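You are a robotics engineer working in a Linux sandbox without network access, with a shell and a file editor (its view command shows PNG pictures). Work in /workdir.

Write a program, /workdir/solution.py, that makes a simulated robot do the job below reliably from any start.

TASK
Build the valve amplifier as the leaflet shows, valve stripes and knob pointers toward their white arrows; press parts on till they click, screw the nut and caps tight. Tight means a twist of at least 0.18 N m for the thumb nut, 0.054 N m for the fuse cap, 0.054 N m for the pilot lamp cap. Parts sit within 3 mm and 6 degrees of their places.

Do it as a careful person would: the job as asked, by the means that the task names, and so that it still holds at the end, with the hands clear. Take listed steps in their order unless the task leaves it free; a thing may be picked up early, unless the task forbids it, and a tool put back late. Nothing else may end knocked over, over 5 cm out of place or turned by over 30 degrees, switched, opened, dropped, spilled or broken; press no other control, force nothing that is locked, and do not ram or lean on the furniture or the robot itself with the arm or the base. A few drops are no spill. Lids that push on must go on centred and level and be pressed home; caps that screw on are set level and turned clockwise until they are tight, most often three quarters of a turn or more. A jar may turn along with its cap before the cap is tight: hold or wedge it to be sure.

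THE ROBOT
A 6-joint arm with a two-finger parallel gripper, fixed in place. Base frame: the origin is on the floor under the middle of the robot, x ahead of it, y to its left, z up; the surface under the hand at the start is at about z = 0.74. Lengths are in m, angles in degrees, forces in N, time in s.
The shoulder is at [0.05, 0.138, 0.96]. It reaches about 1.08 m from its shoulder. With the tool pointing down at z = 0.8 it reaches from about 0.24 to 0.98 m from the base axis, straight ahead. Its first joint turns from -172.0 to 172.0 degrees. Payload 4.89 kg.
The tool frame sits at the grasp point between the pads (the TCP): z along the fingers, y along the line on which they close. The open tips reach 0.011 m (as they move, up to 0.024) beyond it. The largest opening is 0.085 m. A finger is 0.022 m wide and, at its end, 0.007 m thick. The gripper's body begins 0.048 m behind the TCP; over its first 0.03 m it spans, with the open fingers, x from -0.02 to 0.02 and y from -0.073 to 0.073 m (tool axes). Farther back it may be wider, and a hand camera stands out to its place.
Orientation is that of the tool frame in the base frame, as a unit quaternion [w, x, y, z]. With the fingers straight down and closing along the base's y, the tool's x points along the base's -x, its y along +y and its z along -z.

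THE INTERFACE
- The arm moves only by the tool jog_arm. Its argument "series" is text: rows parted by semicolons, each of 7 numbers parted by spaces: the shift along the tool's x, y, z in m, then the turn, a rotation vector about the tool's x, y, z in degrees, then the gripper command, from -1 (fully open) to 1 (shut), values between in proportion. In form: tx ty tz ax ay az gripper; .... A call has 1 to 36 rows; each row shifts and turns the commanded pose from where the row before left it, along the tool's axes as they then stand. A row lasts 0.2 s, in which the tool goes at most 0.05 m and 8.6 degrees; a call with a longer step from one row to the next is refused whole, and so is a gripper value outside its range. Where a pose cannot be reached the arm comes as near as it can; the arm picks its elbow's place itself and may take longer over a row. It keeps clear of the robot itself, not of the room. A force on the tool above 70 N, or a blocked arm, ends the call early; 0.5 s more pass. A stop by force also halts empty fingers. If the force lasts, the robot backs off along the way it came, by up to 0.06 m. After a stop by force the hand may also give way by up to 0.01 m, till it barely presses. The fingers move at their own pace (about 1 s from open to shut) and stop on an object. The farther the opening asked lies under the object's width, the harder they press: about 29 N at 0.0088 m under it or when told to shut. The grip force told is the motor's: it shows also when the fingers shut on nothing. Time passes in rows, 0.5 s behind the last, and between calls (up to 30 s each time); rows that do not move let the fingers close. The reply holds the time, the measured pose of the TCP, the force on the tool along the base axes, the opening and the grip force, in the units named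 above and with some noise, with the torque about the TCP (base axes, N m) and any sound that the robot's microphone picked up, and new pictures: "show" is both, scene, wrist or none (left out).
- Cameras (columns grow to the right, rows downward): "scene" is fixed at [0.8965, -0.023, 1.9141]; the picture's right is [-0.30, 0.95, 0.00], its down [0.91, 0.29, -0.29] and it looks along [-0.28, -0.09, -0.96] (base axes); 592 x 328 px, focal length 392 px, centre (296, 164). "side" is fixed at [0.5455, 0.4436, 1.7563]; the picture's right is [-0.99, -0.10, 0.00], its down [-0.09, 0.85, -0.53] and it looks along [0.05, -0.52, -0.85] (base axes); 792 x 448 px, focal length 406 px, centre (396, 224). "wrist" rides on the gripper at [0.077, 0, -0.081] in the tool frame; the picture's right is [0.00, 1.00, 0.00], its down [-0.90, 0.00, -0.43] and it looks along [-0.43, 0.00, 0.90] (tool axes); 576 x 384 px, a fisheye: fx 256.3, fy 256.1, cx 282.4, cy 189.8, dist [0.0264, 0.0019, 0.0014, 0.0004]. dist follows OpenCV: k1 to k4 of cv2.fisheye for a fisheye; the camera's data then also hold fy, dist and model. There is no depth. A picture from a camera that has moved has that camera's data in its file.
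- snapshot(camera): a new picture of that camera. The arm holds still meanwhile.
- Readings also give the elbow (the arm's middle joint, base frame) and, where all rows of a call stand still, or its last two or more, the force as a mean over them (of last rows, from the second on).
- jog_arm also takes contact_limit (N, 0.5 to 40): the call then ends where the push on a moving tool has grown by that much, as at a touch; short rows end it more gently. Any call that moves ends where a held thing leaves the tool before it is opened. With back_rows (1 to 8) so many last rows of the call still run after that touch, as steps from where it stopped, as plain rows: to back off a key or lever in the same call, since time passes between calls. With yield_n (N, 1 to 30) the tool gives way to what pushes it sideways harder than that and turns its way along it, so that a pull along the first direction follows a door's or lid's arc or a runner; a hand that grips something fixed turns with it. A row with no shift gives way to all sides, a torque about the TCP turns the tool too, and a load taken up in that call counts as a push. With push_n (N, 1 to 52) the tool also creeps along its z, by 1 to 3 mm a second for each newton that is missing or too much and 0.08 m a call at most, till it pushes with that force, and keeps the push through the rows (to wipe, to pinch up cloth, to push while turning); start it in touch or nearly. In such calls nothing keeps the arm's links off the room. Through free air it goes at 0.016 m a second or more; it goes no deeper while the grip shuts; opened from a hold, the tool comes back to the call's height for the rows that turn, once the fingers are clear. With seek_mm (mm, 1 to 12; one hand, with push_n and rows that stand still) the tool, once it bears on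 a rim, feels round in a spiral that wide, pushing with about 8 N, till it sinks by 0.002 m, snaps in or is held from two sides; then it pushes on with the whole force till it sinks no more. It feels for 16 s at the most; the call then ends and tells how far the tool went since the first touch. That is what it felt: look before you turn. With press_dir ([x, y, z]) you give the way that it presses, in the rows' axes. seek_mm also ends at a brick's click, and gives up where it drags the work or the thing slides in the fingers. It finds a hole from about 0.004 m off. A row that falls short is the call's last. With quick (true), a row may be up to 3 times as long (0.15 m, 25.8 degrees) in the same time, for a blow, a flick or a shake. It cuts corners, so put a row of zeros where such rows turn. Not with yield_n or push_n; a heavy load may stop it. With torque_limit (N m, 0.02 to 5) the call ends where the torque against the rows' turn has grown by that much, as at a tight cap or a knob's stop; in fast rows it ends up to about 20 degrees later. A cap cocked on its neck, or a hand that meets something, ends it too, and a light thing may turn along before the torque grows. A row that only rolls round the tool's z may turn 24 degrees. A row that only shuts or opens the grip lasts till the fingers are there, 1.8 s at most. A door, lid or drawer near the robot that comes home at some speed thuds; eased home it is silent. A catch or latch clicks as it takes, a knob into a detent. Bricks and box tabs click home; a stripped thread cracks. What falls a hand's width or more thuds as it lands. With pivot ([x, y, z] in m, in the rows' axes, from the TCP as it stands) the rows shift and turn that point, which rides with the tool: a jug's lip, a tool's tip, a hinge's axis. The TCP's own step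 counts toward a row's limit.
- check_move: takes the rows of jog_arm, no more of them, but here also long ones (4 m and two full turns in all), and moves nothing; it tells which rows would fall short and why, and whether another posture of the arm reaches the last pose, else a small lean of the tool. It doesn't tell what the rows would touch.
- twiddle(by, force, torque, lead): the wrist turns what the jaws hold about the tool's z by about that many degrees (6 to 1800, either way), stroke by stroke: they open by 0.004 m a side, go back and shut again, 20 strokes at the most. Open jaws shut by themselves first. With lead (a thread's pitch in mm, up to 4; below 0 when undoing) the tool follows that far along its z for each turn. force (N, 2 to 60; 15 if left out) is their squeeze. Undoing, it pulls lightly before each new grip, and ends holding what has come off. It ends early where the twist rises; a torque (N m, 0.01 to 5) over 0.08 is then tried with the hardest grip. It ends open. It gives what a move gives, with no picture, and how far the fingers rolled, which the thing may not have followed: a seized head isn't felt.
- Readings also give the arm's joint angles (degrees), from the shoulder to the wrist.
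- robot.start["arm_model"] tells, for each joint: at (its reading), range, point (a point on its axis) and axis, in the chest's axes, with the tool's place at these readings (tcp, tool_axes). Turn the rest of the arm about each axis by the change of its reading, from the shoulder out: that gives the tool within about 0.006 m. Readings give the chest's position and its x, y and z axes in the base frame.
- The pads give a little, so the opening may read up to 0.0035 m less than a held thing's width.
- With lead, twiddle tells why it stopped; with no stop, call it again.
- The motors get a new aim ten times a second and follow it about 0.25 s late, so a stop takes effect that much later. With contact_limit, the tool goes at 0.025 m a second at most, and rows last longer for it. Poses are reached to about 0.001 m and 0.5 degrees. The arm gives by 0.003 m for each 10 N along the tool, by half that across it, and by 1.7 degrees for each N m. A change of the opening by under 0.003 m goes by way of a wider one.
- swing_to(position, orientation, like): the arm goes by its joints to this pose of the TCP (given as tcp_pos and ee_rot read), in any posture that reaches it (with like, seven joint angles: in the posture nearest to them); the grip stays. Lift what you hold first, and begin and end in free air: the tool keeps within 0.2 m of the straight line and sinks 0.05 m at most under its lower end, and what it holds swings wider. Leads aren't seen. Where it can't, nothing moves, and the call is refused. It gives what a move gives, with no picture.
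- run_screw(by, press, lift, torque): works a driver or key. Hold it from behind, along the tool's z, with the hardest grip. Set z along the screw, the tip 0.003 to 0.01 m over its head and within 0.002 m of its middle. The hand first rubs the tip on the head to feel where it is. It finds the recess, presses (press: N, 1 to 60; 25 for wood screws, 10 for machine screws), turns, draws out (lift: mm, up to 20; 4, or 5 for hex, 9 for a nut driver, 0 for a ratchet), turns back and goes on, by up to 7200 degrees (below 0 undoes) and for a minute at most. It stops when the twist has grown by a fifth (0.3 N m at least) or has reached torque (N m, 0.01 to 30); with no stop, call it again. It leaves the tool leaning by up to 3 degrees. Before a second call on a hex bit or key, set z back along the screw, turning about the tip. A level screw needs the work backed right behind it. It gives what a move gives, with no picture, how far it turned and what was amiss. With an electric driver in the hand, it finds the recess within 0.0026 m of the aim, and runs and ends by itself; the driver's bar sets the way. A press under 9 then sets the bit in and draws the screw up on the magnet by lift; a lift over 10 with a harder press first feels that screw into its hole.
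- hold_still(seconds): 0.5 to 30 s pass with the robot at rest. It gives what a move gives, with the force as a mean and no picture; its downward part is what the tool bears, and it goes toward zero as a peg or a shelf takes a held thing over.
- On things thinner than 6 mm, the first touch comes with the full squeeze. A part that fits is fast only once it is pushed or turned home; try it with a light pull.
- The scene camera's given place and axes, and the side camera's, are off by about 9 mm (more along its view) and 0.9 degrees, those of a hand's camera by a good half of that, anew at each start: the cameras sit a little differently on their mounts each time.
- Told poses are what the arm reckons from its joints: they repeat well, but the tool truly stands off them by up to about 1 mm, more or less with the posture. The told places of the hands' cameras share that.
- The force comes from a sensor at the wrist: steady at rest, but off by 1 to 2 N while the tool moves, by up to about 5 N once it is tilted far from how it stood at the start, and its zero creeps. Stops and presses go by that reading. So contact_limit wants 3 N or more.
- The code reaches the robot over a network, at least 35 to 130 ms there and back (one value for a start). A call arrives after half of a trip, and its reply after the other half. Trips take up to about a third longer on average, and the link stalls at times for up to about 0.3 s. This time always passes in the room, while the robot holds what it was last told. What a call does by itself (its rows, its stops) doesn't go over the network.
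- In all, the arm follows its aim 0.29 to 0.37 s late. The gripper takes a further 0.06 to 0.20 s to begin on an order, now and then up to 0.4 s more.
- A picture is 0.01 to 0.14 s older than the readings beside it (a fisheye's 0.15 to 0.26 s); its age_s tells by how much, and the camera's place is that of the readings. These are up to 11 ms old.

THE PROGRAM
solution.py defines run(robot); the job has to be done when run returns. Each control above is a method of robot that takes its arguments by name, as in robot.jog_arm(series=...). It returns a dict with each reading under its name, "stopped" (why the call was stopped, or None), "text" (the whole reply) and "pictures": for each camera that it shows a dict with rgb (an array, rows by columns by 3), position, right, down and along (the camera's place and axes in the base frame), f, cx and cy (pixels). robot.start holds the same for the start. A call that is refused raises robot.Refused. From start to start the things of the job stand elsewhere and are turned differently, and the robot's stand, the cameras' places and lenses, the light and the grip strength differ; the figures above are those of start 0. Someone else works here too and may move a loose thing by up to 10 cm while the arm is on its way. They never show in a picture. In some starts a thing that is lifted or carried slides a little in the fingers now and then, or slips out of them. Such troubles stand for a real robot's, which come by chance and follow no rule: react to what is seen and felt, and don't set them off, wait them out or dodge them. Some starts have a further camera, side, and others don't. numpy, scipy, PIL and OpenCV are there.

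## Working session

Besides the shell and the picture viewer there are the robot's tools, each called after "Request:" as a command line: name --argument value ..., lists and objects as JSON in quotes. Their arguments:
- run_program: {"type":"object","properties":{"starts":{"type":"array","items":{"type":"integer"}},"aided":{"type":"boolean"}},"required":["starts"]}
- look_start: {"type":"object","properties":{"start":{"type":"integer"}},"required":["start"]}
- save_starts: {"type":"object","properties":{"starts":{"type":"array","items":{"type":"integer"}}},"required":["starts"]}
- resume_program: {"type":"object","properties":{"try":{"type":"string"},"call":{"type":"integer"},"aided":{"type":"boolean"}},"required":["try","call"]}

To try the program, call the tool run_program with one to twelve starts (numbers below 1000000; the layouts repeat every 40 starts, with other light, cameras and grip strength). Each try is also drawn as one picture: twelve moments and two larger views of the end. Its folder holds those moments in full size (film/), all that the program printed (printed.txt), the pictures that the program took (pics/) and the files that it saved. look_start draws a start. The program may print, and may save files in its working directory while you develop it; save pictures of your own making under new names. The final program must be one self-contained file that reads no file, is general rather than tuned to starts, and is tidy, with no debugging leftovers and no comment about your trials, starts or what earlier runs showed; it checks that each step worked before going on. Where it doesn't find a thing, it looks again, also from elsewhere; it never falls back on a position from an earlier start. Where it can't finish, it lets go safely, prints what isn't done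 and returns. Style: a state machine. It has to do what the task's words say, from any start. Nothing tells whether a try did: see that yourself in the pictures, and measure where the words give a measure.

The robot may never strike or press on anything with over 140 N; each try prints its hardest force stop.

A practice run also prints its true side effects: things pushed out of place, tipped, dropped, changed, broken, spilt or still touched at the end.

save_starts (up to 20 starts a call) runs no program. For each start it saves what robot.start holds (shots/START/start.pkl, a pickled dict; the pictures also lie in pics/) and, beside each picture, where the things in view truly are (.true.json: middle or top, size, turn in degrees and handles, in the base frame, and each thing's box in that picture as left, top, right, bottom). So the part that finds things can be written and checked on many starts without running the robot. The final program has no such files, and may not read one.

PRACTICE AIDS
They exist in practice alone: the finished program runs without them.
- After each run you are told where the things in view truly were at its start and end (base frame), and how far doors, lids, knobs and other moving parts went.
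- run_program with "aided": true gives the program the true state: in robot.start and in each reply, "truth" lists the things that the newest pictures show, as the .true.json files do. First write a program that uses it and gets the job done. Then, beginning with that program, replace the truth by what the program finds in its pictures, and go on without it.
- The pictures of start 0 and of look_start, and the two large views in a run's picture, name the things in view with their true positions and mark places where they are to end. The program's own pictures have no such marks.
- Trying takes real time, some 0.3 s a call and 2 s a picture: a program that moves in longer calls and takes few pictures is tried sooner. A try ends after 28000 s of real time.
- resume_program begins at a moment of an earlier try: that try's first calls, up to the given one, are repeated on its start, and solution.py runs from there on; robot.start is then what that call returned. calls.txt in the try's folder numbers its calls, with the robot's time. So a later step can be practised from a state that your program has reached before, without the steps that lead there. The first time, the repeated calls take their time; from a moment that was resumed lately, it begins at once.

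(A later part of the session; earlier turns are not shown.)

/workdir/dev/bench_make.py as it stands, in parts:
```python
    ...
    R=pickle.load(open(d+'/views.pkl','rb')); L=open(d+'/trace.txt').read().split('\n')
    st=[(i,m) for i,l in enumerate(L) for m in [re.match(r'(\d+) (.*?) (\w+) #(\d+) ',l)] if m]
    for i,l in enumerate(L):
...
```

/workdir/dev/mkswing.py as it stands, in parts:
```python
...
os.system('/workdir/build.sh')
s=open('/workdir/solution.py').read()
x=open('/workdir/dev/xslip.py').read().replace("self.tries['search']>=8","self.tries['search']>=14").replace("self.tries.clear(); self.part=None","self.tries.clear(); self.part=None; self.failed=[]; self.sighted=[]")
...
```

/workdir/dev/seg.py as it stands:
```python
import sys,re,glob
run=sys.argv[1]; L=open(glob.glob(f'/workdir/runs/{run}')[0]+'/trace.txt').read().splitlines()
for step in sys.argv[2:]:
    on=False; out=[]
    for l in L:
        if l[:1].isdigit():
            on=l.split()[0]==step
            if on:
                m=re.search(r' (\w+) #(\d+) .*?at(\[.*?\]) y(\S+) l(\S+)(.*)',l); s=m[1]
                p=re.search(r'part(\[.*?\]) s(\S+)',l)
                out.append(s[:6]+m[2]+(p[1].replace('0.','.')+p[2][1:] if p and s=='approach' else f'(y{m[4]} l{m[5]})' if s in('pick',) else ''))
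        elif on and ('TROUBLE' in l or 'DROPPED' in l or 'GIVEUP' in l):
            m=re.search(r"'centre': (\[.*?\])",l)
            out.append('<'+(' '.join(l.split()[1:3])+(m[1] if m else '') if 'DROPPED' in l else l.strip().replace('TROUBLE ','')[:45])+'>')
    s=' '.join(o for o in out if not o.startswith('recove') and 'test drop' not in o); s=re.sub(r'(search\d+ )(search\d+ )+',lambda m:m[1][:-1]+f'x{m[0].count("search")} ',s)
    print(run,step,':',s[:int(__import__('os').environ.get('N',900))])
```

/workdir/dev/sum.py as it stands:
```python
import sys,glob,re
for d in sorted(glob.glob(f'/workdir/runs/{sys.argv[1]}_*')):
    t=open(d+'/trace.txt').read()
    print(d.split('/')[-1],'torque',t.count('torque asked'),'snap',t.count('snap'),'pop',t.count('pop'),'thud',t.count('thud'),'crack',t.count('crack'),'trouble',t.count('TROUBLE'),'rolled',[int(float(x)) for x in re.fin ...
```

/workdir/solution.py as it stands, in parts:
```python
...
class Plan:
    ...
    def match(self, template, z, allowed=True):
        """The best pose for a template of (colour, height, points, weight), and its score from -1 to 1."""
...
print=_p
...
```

```bash
cd /workdir && python3 dev/sum.py 046; python3 dev/seg.py 046_start100 18 19;  python3 dev/seg.py 046_start94 0 6 11; grep -n "stock" runs/046_start100/trace.txt runs/046_start94/trace.txt | grep -v take_
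```

```text
046_start100 torque 3 snap 14 pop 0 thud 0 crack 0 trouble 0 rolled [1080, 940, 127, 831, 709]
046_start93 torque 3 snap 14 pop 0 thud 0 crack 0 trouble 1 rolled [1040, 900, 231, 699, 723]
046_start94 torque 3 snap 14 pop 0 thud 0 crack 0 trouble 3 rolled [1070, 900, 199, 882, 702]
046_start95 torque 3 snap 14 pop 0 thud 0 crack 0 trouble 1 rolled [1080, 980, 106, 707, 729]
046_start96 torque 3 snap 14 pop 0 thud 0 crack 0 trouble 0 rolled [1060, 900, 203, 686, 665]
046_start97 torque 3 snap 14 pop 0 thud 0 crack 0 trouble 1 rolled [1080, 980, 104, 817, 765]
046_start98 torque 3 snap 14 pop 0 thud 0 crack 0 trouble 0 rolled [1080, 930, 127, 826, 717]
046_start99 torque 3 snap 14 pop 0 thud 0 crack 0 trouble 1 rolled [1080, 980, 106, 717, 715]
046_start100 18 : approa381[.471 -.371 .740].77 pick383(y-72 l0) aim389 insert391 press399 releas400 check402
046_start100 19 : search403x4 approa411[.616 -.207 .740].79 pick413(y-1 l-0) aim419 insert421 press424 releas425 check427
046_start94 0 : survey0 calibr13 take_s29 approa29[.664 -.331 .740].77 pick31(y100 l-0) <the part has slipped out of the fingers> search36 approa38[.663 -.331 .740].65 pick40(y-12 l0) aim46 <the part has slipped out of the fingers> search48 approa50[.672 -.279 .740].36 pick52(y-77 l-0) aim56 insert58 releas60 check62
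046_start94 6 : approa154[.887 -.379 .740].61 approa156[.625 -.538 .740].60 search158x2 approa162[.503 -.083 .740].78 pick164(y88 l-0) aim169 insert171 screw174 releas175 check177
046_start94 11 : approa274[.607 -.400 .740].64 pick276(y-131 l0) aim282 <the part has slipped out of the fingers> search284 approa286[.654 -.376 .755].58 approa288[.630 -.332 .755].72 pick290(y-62 l45) set_do294 approa299[.590 -.350 .740].70 pick301(y-152 l-0) aim305 insert307 press309 releas310 check312
runs/046_start100/trace.txt:4:   stock [0.1 2.0 3.3 -6.3 10.8 -5.4] shield:0.79 shield:0.77 transformer:0.72 fuse cap:0.68 capacitor:0.63 lamp cap:0.63 capacitor:0.61 cream knob:0.59 thumb nut:0.58 red knob:0.58 cream knob:0.56
runs/046_start94/trace.txt:4:   stock [0.2 -2.7 -0.7 -2.1 10.5 2.5] transformer:0.77 fuse cap:0.76 lamp cap:0.75 shield:0.74 shield:0.64 capacitor:0.64 black knob:0.61 red knob:0.58 cream knob:0.58 capacitor:0.56 cream knob:0.53 thumb nut:0.49
```

Request:
run_program --starts '[101,102,103,104,105,106,107,108]'

```text
start 101: the program ran to its end; ended at 1140 s after 404 calls; force stops 0; side effects: none; picture: runs/047_start101/film.png
truly, at the start (base frame, m): amplifier chassis middle [0.631, -0.122, 0.793], turned -92.0 degrees; ring transformer middle [0.602, -0.459, 0.755], turned -102.0 degrees; clamping washer middle [0.629, 0.247, 0.773], turned -92.0 degrees; fuse middle [0.626, 0.183, 0.768], turned -92.0 degrees; rectifier valve middle [0.631, 0.311, 0.802], turned -72.0 degrees; power valve middle [0.697, 0.245, 0.794], turned -107.0 degrees; power valve middle [0.699, 0.309, 0.794], turned -62.0 degrees; small valve middle [0.692, 0.117, 0.783], turned -117.0 degrees; small valve middle [0.624, 0.119, 0.783], turned -82.0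 degrees; valve shield middle [0.687, -0.38, 0.772], turned -89.0 degrees; valve shield middle [0.592, -0.563, 0.772], turned 159.0 degrees; can capacitor middle [0.466, -0.301, 0.765], turned 40.0 degrees; can capacitor middle [0.683, -0.584, 0.765], turned 44.0 degrees; red knob middle [0.808, -0.527, 0.75], turned -20.0 degrees; cream knob middle [0.527, -0.356, 0.75], turned -62.0 degrees; cream knob middle [0.377, -0.593, 0.75], turned -39.0 degrees
truly, at the end (base frame, m): amplifier chassis middle [0.63, -0.122, 0.793], turned -92.0 degrees; ring transformer middle [0.692, -0.009, 0.812], turned 168.0 degrees; clamping washer middle [0.692, -0.009, 0.828], turned -64.0 degrees; rectifier valve middle [0.697, -0.089, 0.84], turned -93.0 degrees; power valve middle [0.695, -0.164, 0.832], turned -91.0 degrees; power valve middle [0.693, -0.239, 0.832], turned -91.0 degrees; small valve middle [0.625, -0.246, 0.821], turned -91.0 degrees; small valve middle [0.627, -0.178, 0.821], turned -92.0 degrees; valve shield middle [0.627, -0.178, 0.829], turned -75.0 degrees; valve shield middle [0.625, -0.246, 0.829], turned 175.0 degrees; can capacitor middle [0.628, -0.054, 0.821], turned 175.0 degrees; can capacitor middle [0.628, -0.114, 0.821], turned 29.0 degrees; red knob middle [0.564, -0.065, 0.81], turned -92.0 degrees; cream knob middle [0.562, -0.125, 0.81], turned -92.0 degrees; cream knob middle [0.56, -0.185, 0.81], turned -91.0 degrees; black knob middle [0.559, -0.245, 0.81], turned -92.0 degrees
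left 0 [] 7set_down

start 102: the program ran to its end; ended at 1131 s after 416 calls; force stops 0; side effects: none; picture: runs/047_start102/film.png
truly, at the start (base frame, m): amplifier chassis middle [0.532, -0.101, 0.793], turned -13.0 degrees; ring transformer middle [0.545, -0.46, 0.755], turned 158.0 degrees; clamping washer middle [0.459, 0.237, 0.773], turned -77.0 degrees; fuse middle [0.474, 0.175, 0.768], turned -77.0 degrees; rectifier valve middle [0.445, 0.3, 0.802], turned -57.0 degrees; power valve middle [0.526, 0.253, 0.794], turned -92.0 degrees; power valve middle [0.511, 0.315, 0.794], turned -47.0 degrees; small valve middle [0.554, 0.128, 0.783], turned -102.0 degrees; small valve middle [0.488, 0.113, 0.783], turned -67.0 degrees; valve shield middle [0.627, -0.618, 0.772], turned -82.0 degrees; valve shield middle [0.775, -0.528, 0.772], turned 18.0 degrees; can capacitor middle [0.525, -0.619, 0.765], turned 163.0 degrees; can capacitor middle [0.322, -0.374, 0.765], turned -113.0 degrees; red knob middle [0.658, -0.518, 0.75], turned 68.0 degrees; cream knob middle [0.464, -0.567, 0.75], turned 75.0 degrees; cream knob middle [0.548, -0.299, 0.75], turned -158.0 degrees
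truly, at the end (base frame, m): amplifier chassis middle [0.532, -0.101, 0.793], turned -13.0 degrees; ring transformer middle [0.434, -0.018, 0.812], turned 138.0 degrees; clamping washer middle [0.432, -0.018, 0.828], turned -71.0 degrees; rectifier valve middle [0.513, -0.028, 0.84], turned -13.0 degrees; power valve middle [0.586, -0.045, 0.832], turned -13.0 degrees; power valve middle [0.659, -0.062, 0.832], turned -13.0 degrees; small valve middle [0.652, -0.13, 0.821], turned -13.0 degrees; small valve middle [0.586, -0.115, 0.821], turned -13.0 degrees; valve shield middle [0.586, -0.115, 0.829], turned -82.0 degrees; valve shield middle [0.652, -0.13, 0.829], turned 18.0 degrees; can capacitor middle [0.524, -0.101, 0.821], turned 148.0 degrees; can capacitor middle [0.465, -0.089, 0.821], turned -113.0 degrees; red knob middle [0.463, -0.154, 0.81], turned -13.0 degrees; cream knob middle [0.58, -0.181, 0.81], turned -13.0 degrees; cream knob middle [0.521, -0.168, 0.81], turned -13.0 degrees; black knob middle [0.638, -0.195, 0.81], turned -14.0 degrees
left 0 [] 12set_down; 18set_down

start 103: the program ran to its end; ended at 571 s after 227 calls; force stops 0; side effects: none; picture: runs/047_start103/film.png
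truly, at the start (base frame, m): amplifier chassis middle [0.641, -0.068, 0.793], turned 4.0 degrees; ring transformer middle [0.465, -0.361, 0.755], turned 128.0 degrees; clamping washer middle [0.507, 0.277, 0.773], turned -98.0 degrees; fuse middle [0.498, 0.213, 0.768], turned -98.0 degrees; rectifier valve middle [0.516, 0.34, 0.802], turned -78.0 degrees; power valve middle [0.574, 0.267, 0.794], turned -113.0 degrees; power valve middle [0.583, 0.331, 0.794], turned -68.0 degrees; small valve middle [0.557, 0.14, 0.783], turned -123.0 degrees; small valve middle [0.489, 0.15, 0.783], turned -88.0 degrees; valve shield middle [0.724, -0.39, 0.772], turned 99.0 degrees; valve shield middle [0.895, -0.518, 0.772], turned 14.0 degrees; can capacitor middle [0.5, -0.521, 0.765], turned -18.0 degrees; can capacitor middle [0.576, -0.484, 0.765], turned 109.0 degrees; red knob middle [0.639, -0.286, 0.75], turned -74.0 degrees; cream knob middle [0.649, -0.414, 0.75], turned 59.0 degrees; cream knob middle [0.852, -0.344, 0.75], turned 6.0 degrees
truly, at the end (base frame, m): amplifier chassis middle [0.641, -0.068, 0.793], turned 4.0 degrees; ring transformer middle [0.523, -0.017, 0.812], turned 129.0 degrees; clamping washer middle [0.696, 0.277, 0.741], turned -105.0 degrees; rectifier valve middle [0.516, 0.34, 0.802], turned -78.0 degrees; power valve middle [0.574, 0.267, 0.794], turned -113.0 degrees; power valve middle [0.583, 0.331, 0.794], turned -68.0 degrees; small valve middle [0.557, 0.14, 0.783], turned -123.0 degrees; small valve middle [0.489, 0.15, 0.783], turned -88.0 degrees; valve shield middle [0.724, -0.39, 0.772], turned 99.0 degrees; valve shield middle [0.895, -0.518, 0.772], turned 14.0 degrees; can capacitor middle [0.5, -0.521, 0.765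], turned -18.0 degrees; can capacitor middle [0.576, -0.484, 0.765], turned 109.0 degrees; red knob middle [0.639, -0.286, 0.75], turned -74.0 degrees; cream knob middle [0.649, -0.414, 0.75], turned 59.0 degrees; cream knob middle [0.852, -0.344, 0.75], turned 6.0 degrees; black knob middle [0.438, -0.531, 0.75], turned 90.0 degrees
left 19 [] 1pick:the part has slipped out of the fingers; 1search*43; 1aim:the part has slipped out of the fingers; 1set_down; 1pick:the fingers did not close on the washer*7

start 104: the program ran to its end; ended at 1466 s after 520 calls; force stops 0; side effects: none; picture: runs/047_start104/film.png
truly, at the start (base frame, m): amplifier chassis middle [0.589, -0.2, 0.793], turned -9.0 degrees; ring transformer middle [0.779, -0.382, 0.755], turned 55.0 degrees; clamping washer middle [0.593, 0.109, 0.773], turned -94.0 degrees; fuse middle [0.588, 0.045, 0.768], turned -94.0 degrees; rectifier valve middle [0.598, 0.173, 0.802], turned -74.0 degrees; power valve middle [0.661, 0.104, 0.794], turned -109.0 degrees; power valve middle [0.666, 0.168, 0.794], turned -64.0 degrees; small valve middle [0.651, -0.024, 0.783], turned -119.0 degrees; small valve middle [0.583, -0.019, 0.783], turned -84.0 degrees; valve shield middle [0.909, -0.529, 0.772], turned 47.0 degrees; valve shield middle [0.785, -0.592, 0.772], turned 148.0 degrees; can capacitor middle [0.718, -0.574, 0.765], turned -14.0 degrees; can capacitor middle [0.575, -0.392, 0.765], turned 37.0 degrees; red knob middle [0.572, -0.513, 0.75], turned 39.0 degrees; cream knob middle [0.695, -0.689, 0.75], turned 77.0 degrees; cream knob middle [0.778, -0.506, 0.75], turned -59.0 degrees
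truly, at the end (base frame, m): amplifier chassis middle [0.589, -0.2, 0.793], turned -9.0 degrees; ring transformer middle [0.484, -0.124, 0.812], turned 25.0 degrees; clamping washer middle [0.484, -0.124, 0.828], turned -74.0 degrees; rectifier valve middle [0.564, -0.129, 0.84], turned -9.0 degrees; power valve middle [0.638, -0.141, 0.832], turned -8.0 degrees; power valve middle [0.713, -0.153, 0.832], turned -9.0 degrees; small valve middle [0.711, -0.221, 0.821], turned -9.0 degrees; small valve middle [0.644, -0.211, 0.821], turned -9.0 degrees; valve shield middle [0.711, -0.221, 0.829], turned 32.0 degrees; valve shield middle [0.644, -0.211, 0.829], turned 98.0 degrees; can capacitor middle [0.58, -0.201, 0.821], turned 166.0 degrees; can capacitor middle [0.521, -0.193, 0.821], turned 82.0 degrees; red knob middle [0.524, -0.258, 0.81], turned -9.0 degrees; cream knob middle [0.642, -0.277, 0.81], turned -9.0 degrees; cream knob middle [0.583, -0.268, 0.81], turned -9.0 degrees; black knob middle [0.701, -0.287, 0.81], turned -9.0 degrees
left 0 [] 5set_down; 9set_down; 10aim:the part has slipped out of the fingers; 10search; 12aim:the part has slipped out of the fingers; 12search; 12set_down*4; 18set_down; 19set_down

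start 105: the program ran to its end; ended at 1165 s after 413 calls; force stops 0; side effects: none; picture: runs/047_start105/film.png
truly, at the start (base frame, m): amplifier chassis middle [0.665, -0.087, 0.793], turned -91.0 degrees; ring transformer middle [0.626, -0.469, 0.755], turned -56.0 degrees; clamping washer middle [0.7, 0.265, 0.773], turned -89.0 degrees; fuse middle [0.701, 0.201, 0.768], turned -89.0 degrees; rectifier valve middle [0.699, 0.329, 0.802], turned -69.0 degrees; power valve middle [0.768, 0.267, 0.794], turned -104.0 degrees; power valve middle [0.767, 0.331, 0.794], turned -59.0 degrees; small valve middle [0.771, 0.139, 0.783], turned -114.0 degrees; small valve middle [0.703, 0.137, 0.783], turned -79.0 degrees; valve shield middle [0.823, -0.444, 0.772], turned 135.0 degrees; valve shield middle [0.837, -0.558, 0.772], turned -157.0 degrees; can capacitor middle [0.743, -0.313, 0.765], turned 118.0 degrees; can capacitor middle [0.661, -0.571, 0.765], turned -41.0 degrees; red knob middle [0.349, -0.257, 0.75], turned 106.0 degrees; cream knob middle [0.595, -0.369, 0.75], turned -94.0 degrees; cream knob middle [0.589, -0.567, 0.75], turned 159.0 degrees
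truly, at the end (base frame, m): amplifier chassis middle [0.664, -0.087, 0.793], turned -91.0 degrees; ring transformer middle [0.726, 0.026, 0.812], turned -27.0 degrees; clamping washer middle [0.725, 0.026, 0.828], turned -108.0 degrees; fuse middle [0.653, 0.043, 0.814], turned -104.0 degrees; rectifier valve middle [0.731, -0.054, 0.84], turned -92.0 degrees; power valve middle [0.729, -0.129, 0.832], turned -92.0 degrees; power valve middle [0.727, -0.204, 0.832], turned -92.0 degrees; small valve middle [0.659, -0.211, 0.821], turned -90.0 degrees; small valve middle [0.661, -0.143, 0.821], turned -91.0 degrees; valve shield middle [0.661, -0.143, 0.829], turned 172.0 degrees; valve shield middle [0.659, -0.211, 0.829], turned 156.0 degrees; can capacitor middle [0.662, -0.019, 0.821], turned 118.0 degrees; can capacitor middle [0.662, -0.079, 0.821], turned -41.0 degrees; red knob middle [0.597, -0.03, 0.81], turned -91.0 degrees; cream knob middle [0.596, -0.09, 0.81], turned -92.0 degrees; cream knob middle [0.594, -0.15, 0.81], turned -91.0 degrees
left 0 [] 12set_down; 19set_down

start 106: the program ran to its end; ended at 1132 s after 408 calls; force stops 0; side effects: none; picture: runs/047_start106/film.png
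truly, at the start (base frame, m): amplifier chassis middle [0.732, -0.055, 0.793], turned -90.0 degrees; ring transformer middle [0.642, -0.464, 0.755], turned 157.0 degrees; clamping washer middle [0.598, 0.312, 0.773], turned -112.0 degrees; rectifier valve middle [0.622, 0.371, 0.802], turned -92.0 degrees; power valve middle [0.661, 0.286, 0.794], turned -127.0 degrees; power valve middle [0.685, 0.345, 0.794], turned -82.0 degrees; small valve middle [0.612, 0.167, 0.783], turned -137.0 degrees; small valve middle [0.55, 0.193, 0.783], turned -102.0 degrees; valve shield middle [0.66, -0.377, 0.772], turned 150.0 degrees; valve shield middle [0.725, -0.485, 0.772], turned 117.0 degrees; can capacitor middle [0.566, -0.113, 0.765], turned -149.0 degrees; can capacitor middle [0.809, -0.544, 0.765], turned 166.0 degrees; red knob middle [0.667, -0.293, 0.75], turned 5.0 degrees; cream knob middle [0.487, -0.478, 0.75], turned -85.0 degrees; cream knob middle [0.77, -0.297, 0.75], turned 147.0 degrees; black knob middle [0.565, -0.343, 0.75], turned 22.0 degrees
truly, at the end (base frame, m): amplifier chassis middle [0.732, -0.055, 0.793], turned -90.0 degrees; ring transformer middle [0.79, 0.06, 0.812], turned 127.0 degrees; clamping washer middle [0.79, 0.06, 0.828], turned -138.0 degrees; rectifier valve middle [0.798, -0.02, 0.84], turned -92.0 degrees; power valve middle [0.797, -0.095, 0.832], turned -91.0 degrees; power valve middle [0.797, -0.17, 0.832], turned -90.0 degrees; small valve middle [0.729, -0.179, 0.821], turned -90.0 degrees; small valve middle [0.729, -0.111, 0.821], turned -91.0 degrees; valve shield middle [0.729, -0.111, 0.829], turned 179.0 degrees; valve shield middle [0.729, -0.179, 0.829], turned 117.0 degrees; can capacitor middle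 [0.728, 0.013, 0.821], turned -44.0 degrees; can capacitor middle [0.73, -0.047, 0.821], turned 166.0 degrees; red knob middle [0.664, 0.001, 0.81], turned -91.0 degrees; cream knob middle [0.663, -0.059, 0.81], turned -90.0 degrees; cream knob middle [0.663, -0.119, 0.81], turned -89.0 degrees; black knob middle [0.663, -0.179, 0.81], turned -89.0 degrees
left 0 [] 5set_down; 12set_down

start 107: the program ran to its end; ended at 1347 s after 458 calls; force stops 0; side effects: none; picture: runs/047_start107/film.png
truly, at the start (base frame, m): amplifier chassis middle [0.712, -0.061, 0.793], turned -175.0 degrees; ring transformer middle [0.793, -0.241, 0.755], turned 16.0 degrees; clamping washer middle [0.586, 0.289, 0.773], turned -79.0 degrees; fuse middle [0.599, 0.226, 0.768], turned -79.0 degrees; rectifier valve middle [0.574, 0.352, 0.802], turned -59.0 degrees; power valve middle [0.653, 0.302, 0.794], turned -94.0 degrees; power valve middle [0.64, 0.365, 0.794], turned -49.0 degrees; small valve middle [0.678, 0.176, 0.783], turned -104.0 degrees; small valve middle [0.611, 0.163, 0.783], turned -69.0 degrees; valve shield middle [0.716, -0.53, 0.772], turned -62.0 degrees; valve shield middle [0.71, -0.242, 0.772], turned -23.0 degrees; can capacitor middle [0.834, -0.405, 0.765], turned 51.0 degrees; can capacitor middle [0.479, -0.238, 0.765], turned 88.0 degrees; red knob middle [0.873, -0.227, 0.75], turned 113.0 degrees; cream knob middle [0.534, -0.375, 0.75], turned 180.0 degrees; cream knob middle [0.867, -0.293, 0.75], turned 30.0 degrees
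truly, at the end (base frame, m): amplifier chassis middle [0.711, -0.061, 0.793], turned -175.0 degrees; ring transformer middle [0.831, -0.108, 0.812], turned 17.0 degrees; clamping washer middle [0.831, -0.109, 0.828], turned -76.0 degrees; fuse middle [0.839, -0.036, 0.814], turned -109.0 degrees; rectifier valve middle [0.752, -0.123, 0.84], turned -176.0 degrees; power valve middle [0.677, -0.13, 0.832], turned -174.0 degrees; power valve middle [0.603, -0.137, 0.832], turned -175.0 degrees; small valve middle [0.588, -0.07, 0.821], turned -174.0 degrees; small valve middle [0.655, -0.064, 0.821], turned -176.0 degrees; valve shield middle [0.588, -0.07, 0.829], turned -78.0 degrees; valve shield middle [0.655, -0.064, 0.829], turned -125.0 degrees; can capacitor middle [0.719, -0.058, 0.821], turned 51.0 degrees; can capacitor middle [0.779, -0.051, 0.821], turned 90.0 degrees; red knob middle [0.76, 0.012, 0.81], turned -176.0 degrees; cream knob middle [0.7, 0.006, 0.81], turned -175.0 degrees; cream knob middle [0.64, 0.001, 0.81], turned -175.0 degrees
left 0 [] 6set_down; 10aim:the part has slipped out of the fingers; 10search; 10set_down; 18aim:the part has slipped out of the fingers; 18search; 18set_down

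start 108: the program ran to its end; ended at 1387 s after 521 calls; force stops 0; side effects: none; picture: runs/047_start108/film.png
truly, at the start (base frame, m): amplifier chassis middle [0.788, -0.141, 0.793], turned -84.0 degrees; ring transformer middle [0.543, -0.473, 0.755], turned 119.0 degrees; clamping washer middle [0.739, 0.239, 0.773], turned -87.0 degrees; fuse middle [0.742, 0.175, 0.768], turned -87.0 degrees; rectifier valve middle [0.737, 0.303, 0.802], turned -67.0 degrees; power valve middle [0.807, 0.242, 0.794], turned -102.0 degrees; power valve middle [0.805, 0.306, 0.794], turned -57.0 degrees; small valve middle [0.813, 0.114, 0.783], turned -112.0 degrees; small valve middle [0.745, 0.111, 0.783], turned -77.0 degrees; valve shield middle [0.942, -0.543, 0.772], turned -125.0 degrees; valve shield middle [0.955, -0.472, 0.772], turned 21.0 degrees; can capacitor middle [0.591, -0.381, 0.765], turned 116.0 degrees; can capacitor middle [0.821, -0.501, 0.765], turned 162.0 degrees; red knob middle [0.617, -0.612, 0.75], turned 113.0 degrees; cream knob middle [0.582, -0.136, 0.75], turned 48.0 degrees; cream knob middle [0.7, -0.433, 0.75], turned 91.0 degrees
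truly, at the end (base frame, m): amplifier chassis middle [0.787, -0.141, 0.793], turned -84.0 degrees; ring transformer middle [0.833, -0.021, 0.812], turned 45.0 degrees; clamping washer middle [0.832, -0.021, 0.828], turned -59.0 degrees; rectifier valve middle [0.849, -0.099, 0.84], turned -85.0 degrees; power valve middle [0.857, -0.174, 0.832], turned -84.0 degrees; power valve middle [0.865, -0.248, 0.832], turned -84.0 degrees; small valve middle [0.798, -0.265, 0.821], turned -82.0 degrees; small valve middle [0.791, -0.197, 0.821], turned -83.0 degrees; valve shield middle [0.798, -0.265, 0.829], turned -127.0 degrees; valve shield middle [0.791, -0.197, 0.829], turned 20.0 degrees; can capacitor middle [0.776, -0.074, 0.821], turned 132.0 degrees; can capacitor middle [0.784, -0.134, 0.821], turned 162.0 degrees; red knob middle [0.713, -0.094, 0.81], turned -83.0 degrees; cream knob middle [0.72, -0.154, 0.81], turned -84.0 degrees; cream knob middle [0.726, -0.213, 0.81], turned -83.0 degrees; black knob middle [0.733, -0.273, 0.81], turned -81.0 degrees
left 0 [] 2set_down; 5set_down; 12set_down; 15aim:the power valve does not show well in the fingers*2; 15set_down*4; 15search; 18set_down; 19set_down
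```

```bash
cd /workdir && python3 dev/sum.py 047
```

```text
047_start101 torque 3 snap 14 pop 0 thud 0 crack 0 trouble 0 rolled [1040, 900, 226, 698, 663]
047_start102 torque 3 snap 14 pop 0 thud 0 crack 0 trouble 0 rolled [1080, 970, 107, 722, 708]
047_start103 torque 0 snap 0 pop 0 thud 0 crack 0 trouble 9 rolled []
047_start104 torque 3 snap 14 pop 0 thud 0 crack 0 trouble 2 rolled [1080, 960, 356, 0, 742, 705]
047_start105 torque 3 snap 15 pop 1 thud 0 crack 0 trouble 0 rolled [1060, 900, 226, 873, 673]
047_start106 torque 3 snap 14 pop 0 thud 0 crack 0 trouble 0 rolled [1060, 900, 202, 691, 727]
047_start107 torque 3 snap 14 pop 0 thud 0 crack 0 trouble 2 rolled [960, 900, 302, 726, 725]
047_start108 torque 3 snap 14 pop 0 thud 0 crack 0 trouble 2 rolled [1060, 900, 203, 702, 718]
```

```bash
cd /workdir && N=3000 python3 dev/seg.py 047_start103 1; awk '/^1 washer/{p=1} p' runs/047_start103/trace.txt | head -90 | cut -c1-200
```

```text
047_start103 1 : approa44[.506 .277 .772].00 pick46(y124 l-0) <the part has slipped out of the fingers> search53 approa55[.507 .277 .772].91 pick57(y-56 l-0) aim63 <the part has slipped out of the fingers> search65 approa67[.521 .286 .762].40 pick69(y-136 l12) set_do73 approa80[.690 .280 .740].47 pick82(y-126 l0) <the fingers did not close on the washer> approa87[.690 .280 .740].60 pick89(y-126 l-0) <the fingers did not close on the washer> search95 approa97[.693 .279 .740].93 pick99(y32 l0) <the fingers did not close on the washer> search105 approa107[.695 .278 .740].65 pick109(y92 l0) <the fingers did not close on the washer> search116 approa118[.693 .278 .740].45 pick120(y-48 l0) <the fingers did not close on the washer> search127 approa129[.694 .278 .740].32 pick131(y31 l-0) <the fingers did not close on the washer> search136x13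 approa162[.938 -.536 .740].53 search164 approa166[.916 -.556 .740].48 search168x3 approa173[.695 .276 .740].22 pick175(y-48 l0) <the fingers did not close on the washer> search182x14 approa210[.953 -.533 .740].43 search212x2 approa216[.936 -.576 .740].47 search218x3 approa222[.960 -.549 .740].37 search224 finish224 report225
1 washer approach #44 t115 r121 at[0.523 -0.017 0.861] y84 l-0 w64.9 part[0.506 0.277 0.772] s1.00
      inspect_racked d[0.4 0.2 0.0] yaw0.1 lean0.0,0.0 s0.61
      inspect_racked d[0.1 0.4 0.0] yaw0.0 lean0.0,0.0 s0.89
1 washer pick #46 t120 r125 at[0.506 0.278 0.842] y124 l-0 w58.1 part[0.507 0.277 0.772] s1.00
      settle n3 e[0.0 0.3 -0.3] 0.0 -0.2
      down 51.7 went[-0.1 0.1 -51.4]
   TROUBLE the part has slipped out of the fingers
1 washer recover #51 t131 r130 at[0.506 0.277 0.820] y124 l-0 w27.9 h5.2 held[-0.4 0.0 -18.5]
1 washer search #53 t134 r132 at[0.506 0.277 0.900] y124 l-0 w36.1
1 washer approach #55 t140 r135 at[0.471 0.257 0.990] y29 l-0 w85.1 part[0.507 0.277 0.772] s0.91
1 washer pick #57 t146 r139 at[0.507 0.277 0.842] y-56 l-0 w57.2 part[0.507 0.278 0.772] s0.91
      settle n3 e[0.2 -0.3 0.0] 0.1 0.0
      down 48.5 went[-0.2 -0.1 -48.3]
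1 washer aim #63 t156 r144 at[0.507 0.277 0.823] y-56 l0 w40.7 h5.3 held[-0.3 0.0 -21.7]
   TROUBLE the part has slipped out of the fingers
1 washer recover #63 t158 r145 at[0.510 0.227 0.883] y-69 l0 w27.3 h65.0 held[-0.3 0.0 -21.7]
1 washer search #65 t161 r146 at[0.509 0.229 0.900] y-68 l0 w35.2
1 washer approach #67 t167 r149 at[0.473 0.258 0.990] y29 l-0 w85.1 part[0.521 0.286 0.762] s0.40
1 washer pick #69 t177 r157 at[0.518 0.284 0.842] y-136 l12 w57.2 part[0.522 0.286 0.762] s0.47
      settle n1 e[0.1 -0.3 0.4] 0.1 -0.4
      down 57.1 went[0.6 0.3 -58.3]
1 washer set_down #73 t187 r163 at[0.520 0.283 0.814] y-136 l12 w41.6 h-6.3 held[2.1 0.0 -24.3]
      settle n3 e[0.0 -0.5 0.0] 0.0 -0.3
      #78 jog F[0.7 0.4 0.8] w41.6 h-55.8 row 17: touch 
      down 60.0 went[0.1 0.0 -41.8]
1 washer approach #80 t203 r172 at[0.688 0.277 0.814] y-136 l12 w50.4 part[0.690 0.280 0.740] s0.47
1 washer pick #82 t207 r175 at[0.690 0.280 0.842] y-126 l0 w57.2 part[0.690 0.280 0.740] s0.60
      settle n1 e[0.1 0.1 0.3] 0.1 -0.0
      down 80.8 went[0.3 0.0 -82.1]
   TROUBLE the fingers did not close on the washer
1 washer recover #85 t214 r179 at[0.691 0.281 0.766] y-126 l0 w28.4
1 washer approach #87 t219 r181 at[0.690 0.280 0.895] y-126 l0 w36.3 part[0.690 0.280 0.740] s0.60
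1 washer pick #89 t222 r183 at[0.690 0.280 0.842] y-126 l-0 w57.2 part[0.692 0.279 0.740] s0.59
      settle n2 e[-0.2 0.2 0.6] -0.0 -0.1
      down 81.1 went[0.6 -0.4 -81.5]
   TROUBLE the fingers did not close on the washer
1 washer recover #93 t231 r187 at[0.693 0.279 0.766] y-126 l0 w28.4
1 washer search #95 t236 r189 at[0.692 0.279 0.895] y-127 l-0 w36.3
1 washer approach #97 t244 r192 at[0.655 0.263 0.990] y22 l-0 w85.1 part[0.693 0.279 0.740] s0.93
1 washer pick #99 t248 r195 at[0.693 0.279 0.842] y32 l0 w57.2 part[0.693 0.279 0.740] s0.93
      settle n2 e[0.3 0.2 0.5] -0.0 0.1
      down 81.0 went[0.0 0.0 -81.8]
   TROUBLE the fingers did not close on the washer
1 washer recover #103 t256 r198 at[0.694 0.280 0.766] y32 l-0 w28.4
1 washer search #105 t261 r200 at[0.694 0.280 0.896] y32 l-0 w36.3
1 washer approach #107 t266 r203 at[0.695 0.239 0.989] y92 l0 w85.1 part[0.695 0.278 0.740] s0.65
1 washer pick #109 t270 r206 at[0.695 0.279 0.842] y92 l0 w57.2 part[0.694 0.278 0.740] s0.93
      settle n3 e[-0.2 -0.4 0.2] -0.0 0.1
      down 80.7 went[-0.9 0.1 -80.5]
   TROUBLE the fingers did not close on the washer
1 washer recover #114 t279 r209 at[0.694 0.278 0.766] y92 l0 w27.5
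1 washer search #116 t284 r211 at[0.694 0.278 0.896] y92 l0 w35.2
1 washer approach #118 t292 r214 at[0.666 0.309 0.990] y-48 l0 w85.1 part[0.693 0.278 0.740] s0.45
1 washer pick #120 t296 r219 at[0.693 0.278 0.842] y-48 l0 w57.2 part[0.694 0.278 0.740] s0.95
      settle n3 e[0.0 -0.6 0.4] -0.0 0.1
      down 80.9 went[-0.1 0.1 -82.1]
   TROUBLE the fingers did not close on the washer
1 washer recover #125 t305 r222 at[0.695 0.278 0.766] y-48 l0 w27.9
1 washer search #127 t310 r224 at[0.694 0.278 0.895] y-48 l0 w36.3
1 washer approach #129 t315 r226 at[0.709 0.207 0.990] y16 l0 w85.1 part[0.694 0.278 0.740] s0.32
1 washer pick #131 t320 r229 at[0.695 0.278 0.842] y31 l-0 w57.2 part[0.694 0.278 0.740] s0.94
      settle n1 e[-0.1 0.2 0.3] 0.0 0.1
      down 80.8 went[0.1 -1.1 -82.2]
   TROUBLE the fingers did not close on the washer
1 washer recover #134 t327 r232 at[0.695 0.278 0.766] y31 l-0 w27.9
1 washer search #136 t332 r234 at[0.693 0.278 0.895] y31 l-0 w35.2
1 washer search #138 t338 r236 at[0.753 0.379 0.990] y99 l-0 w85.1
1 washer search #140 t344 r239 at[0.521 0.248 0.990] y-48 l-0 w85.1
1 washer search #142 t349 r241 at[0.810 0.186 0.991] y13 l-12 w85.1
1 washer search #144 t354 r244 at[0.734 -0.020 0.990] y71 l-0 w85.1
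1 washer search #146 t359 r246 at[0.811 0.457 0.990] y-16 l-12 w85.1
1 washer search #148 t364 r249 at[0.507 0.017 0.988] y2 l0 w85.1
1 washer search #150 t369 r251 at[0.902 -0.115 0.991] y71 l-11 w85.1
1 washer search #152 t376 r255 at[0.743 -0.142 0.991] y-84 l0 w85.1
1 washer search #154 t380 r257 at[0.509 -0.170 0.992] y-18 l0 w85.1
1 washer search #156 t385 r259 at[0.825 -0.250 0.990] y29 l-11 w85.1
1 washer search #158 t391 r262 at[0.752 -0.343 0.990] y-97 l-0 w85.1
1 washer search #160 t396 r264 at[0.514 -0.358 0.989] y-35 l-0 w85.1
1 washer approach #162 t400 r266 at[0.814 -0.426 0.990] y18 l-11 w85.1 part[0.938 -0.536 0.740] s0.53
1 washer search #164 t406 r270 at[0.930 -0.532 0.842] y-27 l-32 w57.2
1 washer approach #166 t412 r273 at[0.790 -0.450 0.989] y-108 l-11 w85.1 part[0.916 -0.556 0.740] s0.48
1 washer search #168 t421 r277 at[0.909 -0.553 0.843] y-203 l32 w57.2
1 washer search #171 t432 r282 at[0.451 -0.479 0.989] y-47 l-11 w85.1
1 washer search #171 t432 r282 at[0.451 -0.479 0.989] y-47 l-11 w85.1
1 washer approach #173 t439 r286 at[0.668 0.308 0.991] y-48 l0 w85.1 part[0.695 0.276 0.740] s0.22
1 washer pick #175 t442 r288 at[0.695 0.276 0.842] y-48 l0 w57.2 part[0.695 0.276 0.740] s0.94
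      settle n3 e[-0.3 0.3 0.5] 0.0 0.0
      down 81.0 went[-0.3 -0.1 -82.3]
   TROUBLE the fingers did not close on the washer
1 washer recover #180 t452 r292 at[0.696 0.277 0.766] y-48 l0 w27.9
```

View /workdir/runs/047_start103/film.png

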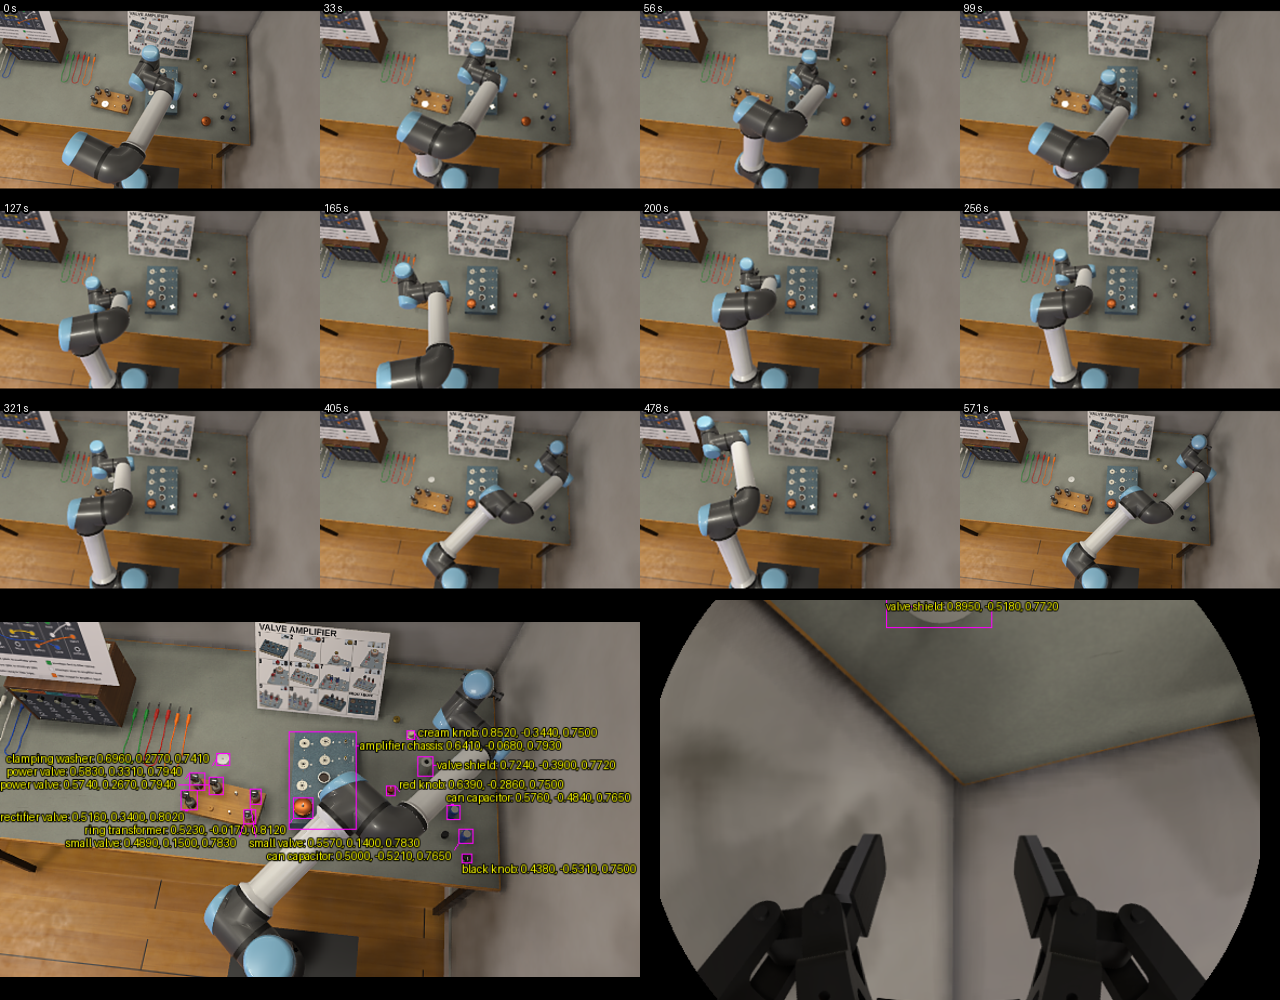

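```bash
cd /workdir && python3 - <<'E'
import glob,re,collections
C=collections.Counter(); n=0; per=[]
for d in sorted(glob.glob('runs/0*_start*')):
    try: src=open(d+'/solution.py').read(); L=open(d+'/trace.txt').read().splitlines()
    except: continue
    if 'PROB' in src or 'SWING' in src or 'DROPPED' in ''.join(L) or 'GIVEUP' in ''.join(L): continue
    if int(d[5:8])<30: continue
    n+=1; cur=None; ev=[]
    for l in L:
        if l[:1].isdigit(): cur=re.match(r'(\d+) (.*?) (\w+) #',l)
        if 'slipped out' in l and 'TROUBLE' in l: C[cur[2]]+=1; ev.append(cur[1]+cur[3][0])
    per.append(d[5:].replace('_start','/')+':'+','.join(ev)) if ev else 0
print(n,C); print(' '.join(per))
E
grep -h -A4 "^1 washer pick" runs/04[67]_start*/trace.txt | grep "washer aim" | cut -c1-120 | head -20
echo; awk '/^2 thumb nut screw/{p=1} /^3 /{p=0} p' runs/047_start104/trace.txt | cut -c1-250; grep -B8 -A6 "pop" runs/047_start105/trace.txt | cut -c1-200
```

```text
0 Counter()

1 washer aim #51 t136 r158 at[0.704 0.290 0.820] y52 l-0 w41.3 h5.3 held[0.4 0.0 -18.4]
1 washer aim #64 t163 r187 at[0.655 0.206 0.819] y-53 l-0 w40.9 h5.6 held[-0.8 0.0 -17.8]
1 washer aim #71 t193 r207 at[0.716 0.284 0.820] y-37 l0 w40.8 h5.9 held[-0.1 0.0 -17.7]
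1 washer aim #50 t138 r170 at[0.600 0.166 0.820] y82 l-0 w41.2 h5.7 held[0.0 0.0 -18.1]
1 washer aim #52 t137 r156 at[0.612 0.249 0.819] y58 l-0 w41.3 h5.5 held[-0.1 0.0 -17.9]
1 washer aim #50 t141 r169 at[0.463 0.191 0.820] y123 l0 w40.8 h5.7 held[0.2 0.0 -17.8]
1 washer aim #66 t172 r187 at[0.684 0.208 0.820] y50 l0 w41.2 h5.9 held[-0.2 0.0 -18.4]
1 washer aim #53 t139 r168 at[0.581 0.279 0.820] y52 l-1 w41.3 h5.5 held[-0.3 0.0 -18.4]
1 washer aim #52 t132 r134 at[0.629 0.247 0.820] y-51 l0 w40.9 h5.0 held[-0.5 0.0 -19.1]
1 washer aim #56 t133 r124 at[0.460 0.238 0.820] y62 l0 w41.2 h5.7 held[0.4 0.0 -18.2]
1 washer aim #63 t156 r144 at[0.507 0.277 0.823] y-56 l0 w40.7 h5.3 held[-0.3 0.0 -21.7]
1 washer aim #54 t133 r134 at[0.592 0.109 0.820] y45 l0 w41.3 h5.7 held[-0.3 0.0 -18.3]
1 washer aim #50 t130 r125 at[0.700 0.266 0.820] y134 l-0 w40.9 h4.8 held[0.1 0.0 -18.5]
1 washer aim #49 t128 r122 at[0.597 0.311 0.820] y28 l0 w41.3 h5.8 held[0.0 0.0 -18.1]
1 washer aim #52 t134 r111 at[0.588 0.288 0.821] y58 l-0 w40.9 h5.8 held[-0.1 0.0 -18.8]
1 washer aim #52 t127 r121 at[0.738 0.238 0.821] y-47 l0 w41.2 h5.8 held[0.2 0.0 -18.7]

2 thumb nut screw #75 t176 r162 at[0.484 -0.125 0.862] y60 l1 w25.2 h38.6 held[-0.1 0.1 -26.9]
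      #76 twi F[1.0 -0.3 0.2] w37.9 h37.6  rolled=1080.0
      #77 twi F[0.4 -0.9 0.0] w38.9 h36.2  rolled=960.0
      #78 twi F[0.9 -0.3 0.3] w37.6 h35.2  rolled=356.0
      #79 twi F[0.5 0.1 0.0] w37.6 h35.2 the twist at the wrist rose to the torque asked for rolled=0.0
2 thumb nut release #79 t378 r319 at[0.484 -0.124 0.858] y-48 l1 w37.6 h35.2 held[-0.1 0.1 -26.9]
2 thumb nut check #81 t381 r321 at[0.484 -0.125 0.893] y-48 l1 w33.6
      relocate d[0.1 -0.7 0.0] yaw-0.00
      check d[-0.0 0.7 -0.5] yaw0.0 lean0.0,0.0 s0.46
      relocate d[-0.0 -0.2 0.0] yaw0.02
19 shield insert #403 t1141 r867 at[0.659 -0.210 0.936] y50 l-0 w38.8 h75.8 held[0.7 0.2 -63.0]
      settle n1 e[0.4 0.0 0.9] 0.0 0.1
      #406 jog F[-0.9 -0.6 1.7] w38.8 h3.1 row 17: touch 
      down 71.4 went[-0.2 -0.3 -64.8]
      #407 jog F[1.8 1.8 -5.2] w38.8 h-0.8 row 4: touch heard=snap
      down 6.6 went[0.6 0.9 -3.9]
19 shield press #407 t1152 r876 at[0.659 -0.211 0.859] y50 l-0 w38.8 h-0.8 held[0.7 0.2 -63.0]
      #408 jog F[-1.0 -0.4 0.3] w38.8 h2.9  heard=pop
      #409 jog F[-0.2 -0.5 -1.8] w38.8 h-1.1  heard=snap
19 shield release #409 t1158 r884 at[0.659 -0.211 0.859] y50 l-0 w38.8 h-1.1 held[0.7 0.2 -63.0]
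19 shield check #411 t1161 r886 at[0.659 -0.211 0.897] y50 l-0 w47.9
      relocate d[-0.1 -0.1 0.0] yaw-0.17
      check d[-0.0 0.1 0.0] yaw0.0 lean0.0,0.0 s0.92
20  finish #412 t1162 r887 at[0.659 -0.211 0.896] y50 l-0 w47.9
```

```bash
cd /workdir && awk '/^15 /{p=1} /^16 /{p=0} p' runs/047_start108/trace.txt | cut -c1-170 | grep -v "settle\|relocate" | head -120
```

```text
15 power valve approach #336 t960 r712 at[0.856 -0.174 0.916] y10 l-0 w38.8 part[0.805 0.305 0.747] s1.00
      inspect_racked d[-0.3 -0.2 0.0] yaw-0.1 lean0.0,0.0 s0.73
      inspect_racked d[0.1 -0.1 0.0] yaw0.0 lean0.0,0.0 s0.69
      mark -122.6 c-0.03
15 power valve pick #338 t966 r717 at[0.806 0.305 0.877] y-25 l0 w45.6 part[0.805 0.305 0.747] s1.00
      down 45.2 went[0.2 -0.1 -45.2]
15 power valve aim #342 t974 r721 at[0.805 0.305 0.862] y-25 l-0 w29.6 h-18.5 held[-0.4 0.0 -84.7]
      measure_held d[0.7 -0.3 -0.0] yaw0.0 lean0.0,0.0 s0.50
      mark -122.4 c0.04
      measure_held d[0.1 -0.3 1.0] yaw0.0 lean0.0,0.0 s0.51
      mark -123.6 c0.08
      measure_held d[0.7 0.0 1.3] yaw0.0 lean-0.7,0.0 s0.51
      mark -119.5 c-0.04
   TROUBLE the power valve does not show well in the fingers
15 power valve recover #344 t983 r729 at[0.865 -0.250 0.905] y-22 l-0 w29.6 h24.7 held[-0.4 0.0 -84.7]
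15 power valve aim #344 t983 r729 at[0.865 -0.250 0.905] y-22 l-0 w29.6 h24.7 held[-0.4 0.0 -84.7]
      measure_held d[0.9 -0.3 -0.0] yaw0.0 lean0.0,0.0 s0.50
      mark -122.3 c0.01
      measure_held d[0.2 -0.3 1.2] yaw0.0 lean0.0,0.0 s0.52
      mark -123.8 c0.06
      measure_held d[0.6 -0.0 2.5] yaw0.0 lean-1.2,0.0 s0.52
      mark -120.9 c-0.01
   TROUBLE the power valve does not show well in the fingers
15 power valve recover #346 t985 r732 at[0.866 -0.249 0.907] y-22 l-0 w29.6 h26.3 held[-0.4 0.0 -84.7]
15 power valve set_down #346 t985 r732 at[0.866 -0.249 0.907] y-22 l-0 w29.6 h26.3 held[-0.4 0.0 -84.7]
      #351 jog F[0.0 0.0 0.6] w29.6 h-56.0 row 16: touch 
      down 60.0 went[0.2 0.1 -40.2]
15 power valve approach #353 t1002 r743 at[0.615 -0.275 0.874] y-22 l-0 w38.4 part[0.615 -0.275 0.740] s1.00
15 power valve search #355 t1005 r747 at[0.615 -0.275 0.869] y-6 l0 w45.2
15 power valve approach #357 t1010 r750 at[0.577 -0.258 0.990] y-24 l-0 w85.2 part[0.588 -0.351 0.757] s0.42
15 power valve pick #359 t1015 r755 at[0.659 -0.369 0.842] y-14 l45 w40.4 part[0.590 -0.350 0.757] s0.34
      down 75.9 went[0.0 -0.3 -77.3]
15 power valve set_down #363 t1024 r761 at[0.660 -0.369 0.795] y-15 l45 w29.2 h-8.1 held[-46.1 0.0 -56.6]
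      #367 jog F[-0.5 0.7 3.4] w29.2 h-55.0 row 16: touch 
      down 60.0 went[-0.5 0.5 -38.5]
15 power valve approach #369 t1040 r770 at[0.611 -0.332 0.864] y-15 l-44 w38.4 part[0.618 -0.334 0.740] s0.34
15 power valve approach #371 t1049 r777 at[0.617 -0.335 0.869] y-180 l0 w45.2 part[0.631 -0.345 0.757] s0.25
15 power valve pick #373 t1058 r785 at[0.672 -0.368 0.842] y-30 l0 w48.4 part[0.631 -0.345 0.757] s0.40
      down 71.3 went[-0.7 0.3 -72.3]
15 power valve set_down #379 t1071 r791 at[0.672 -0.368 0.800] y-29 l0 w29.2 h-8.9 held[-46.7 0.0 -13.0]
      #384 jog F[-0.1 -0.1 0.7] w29.2 h-38.6 row 16: touch 
      down 60.0 went[0.1 0.0 -39.9]
15 power valve approach #386 t1086 r800 at[0.620 -0.334 0.820] y-73 l-0 w38.0 part[0.607 -0.290 0.757] s0.40
15 power valve pick #388 t1090 r804 at[0.627 -0.361 0.842] y-74 l50 w48.0 part[0.607 -0.290 0.757] s0.39
      down 76.1 went[-0.7 0.5 -75.9]
15 power valve set_down #392 t1100 r808 at[0.627 -0.360 0.796] y-73 l50 w29.6 h-8.3 held[-40.5 0.0 -60.9]
      #395 jog F[-0.1 1.5 1.8] w29.6 h-54.8 row 16: touch 
      down 60.0 went[-0.2 0.1 -38.8]
15 power valve approach #397 t1114 r816 at[0.616 -0.325 0.863] y-74 l-42 w38.4 part[0.620 -0.335 0.740] s0.39
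      mark -117.5 c-0.07
15 power valve approach #399 t1123 r822 at[0.621 -0.335 0.869] y97 l0 w45.2 part[0.620 -0.337 0.740] s0.53
      mark 114.3 c0.02
15 power valve approach #402 t1134 r829 at[0.620 -0.337 0.869] y-143 l0 w45.6 part[0.620 -0.337 0.740] s0.55
      mark 152.7 c0.63
15 power valve pick #404 t1142 r835 at[0.620 -0.337 0.869] y-33 l0 w45.6 part[0.621 -0.337 0.740] s0.53
      down 44.8 went[0.0 -0.1 -45.1]
15 power valve aim #408 t1151 r839 at[0.621 -0.337 0.854] y-59 l0 w30.0 h-26.0 held[0.0 0.0 -84.3]
      measure_held d[0.0 -0.7 -0.0] yaw0.0 lean0.0,0.0 s0.50
      mark 178.6 c1.06
      measure_held d[-0.2 -0.7 0.4] yaw0.0 lean0.0,0.0 s0.50
      mark 178.5 c1.05
      measure_held d[-2.0 -0.0 0.7] yaw0.0 lean5.9,0.0 s0.40
      mark -178.8 c1.08
15 power valve insert #410 t1157 r843 at[0.866 -0.249 0.906] y8 l0 w30.0 h25.9 held[0.0 -0.7 -84.3]
      down 13.9 went[0.8 0.1 -15.5]
      measure_held d[-0.2 -0.0 -0.0] yaw0.0 lean0.0,0.0 s0.45
      mark 178.5 c1.01
      #416 jog F[0.7 -0.9 -1.7] w30.0 h-10.6 row 6: touch heard=snap
      down 8.6 went[0.1 -0.1 -4.6]
15 power valve press #416 t1166 r851 at[0.866 -0.248 0.870] y8 l0 w30.0 h-10.6 held[-0.2 -0.7 -84.3]
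15 power valve release #417 t1168 r854 at[0.866 -0.248 0.870] y8 l0 w30.0 h-10.6 held[-0.2 -0.7 -84.3]
15 power valve check #419 t1171 r855 at[0.866 -0.248 0.915] y8 l0 w38.8
      check d[0.0 0.0 0.1] yaw0.0 lean0.0,0.0 s0.45
      mark 177.2 c0.74
```

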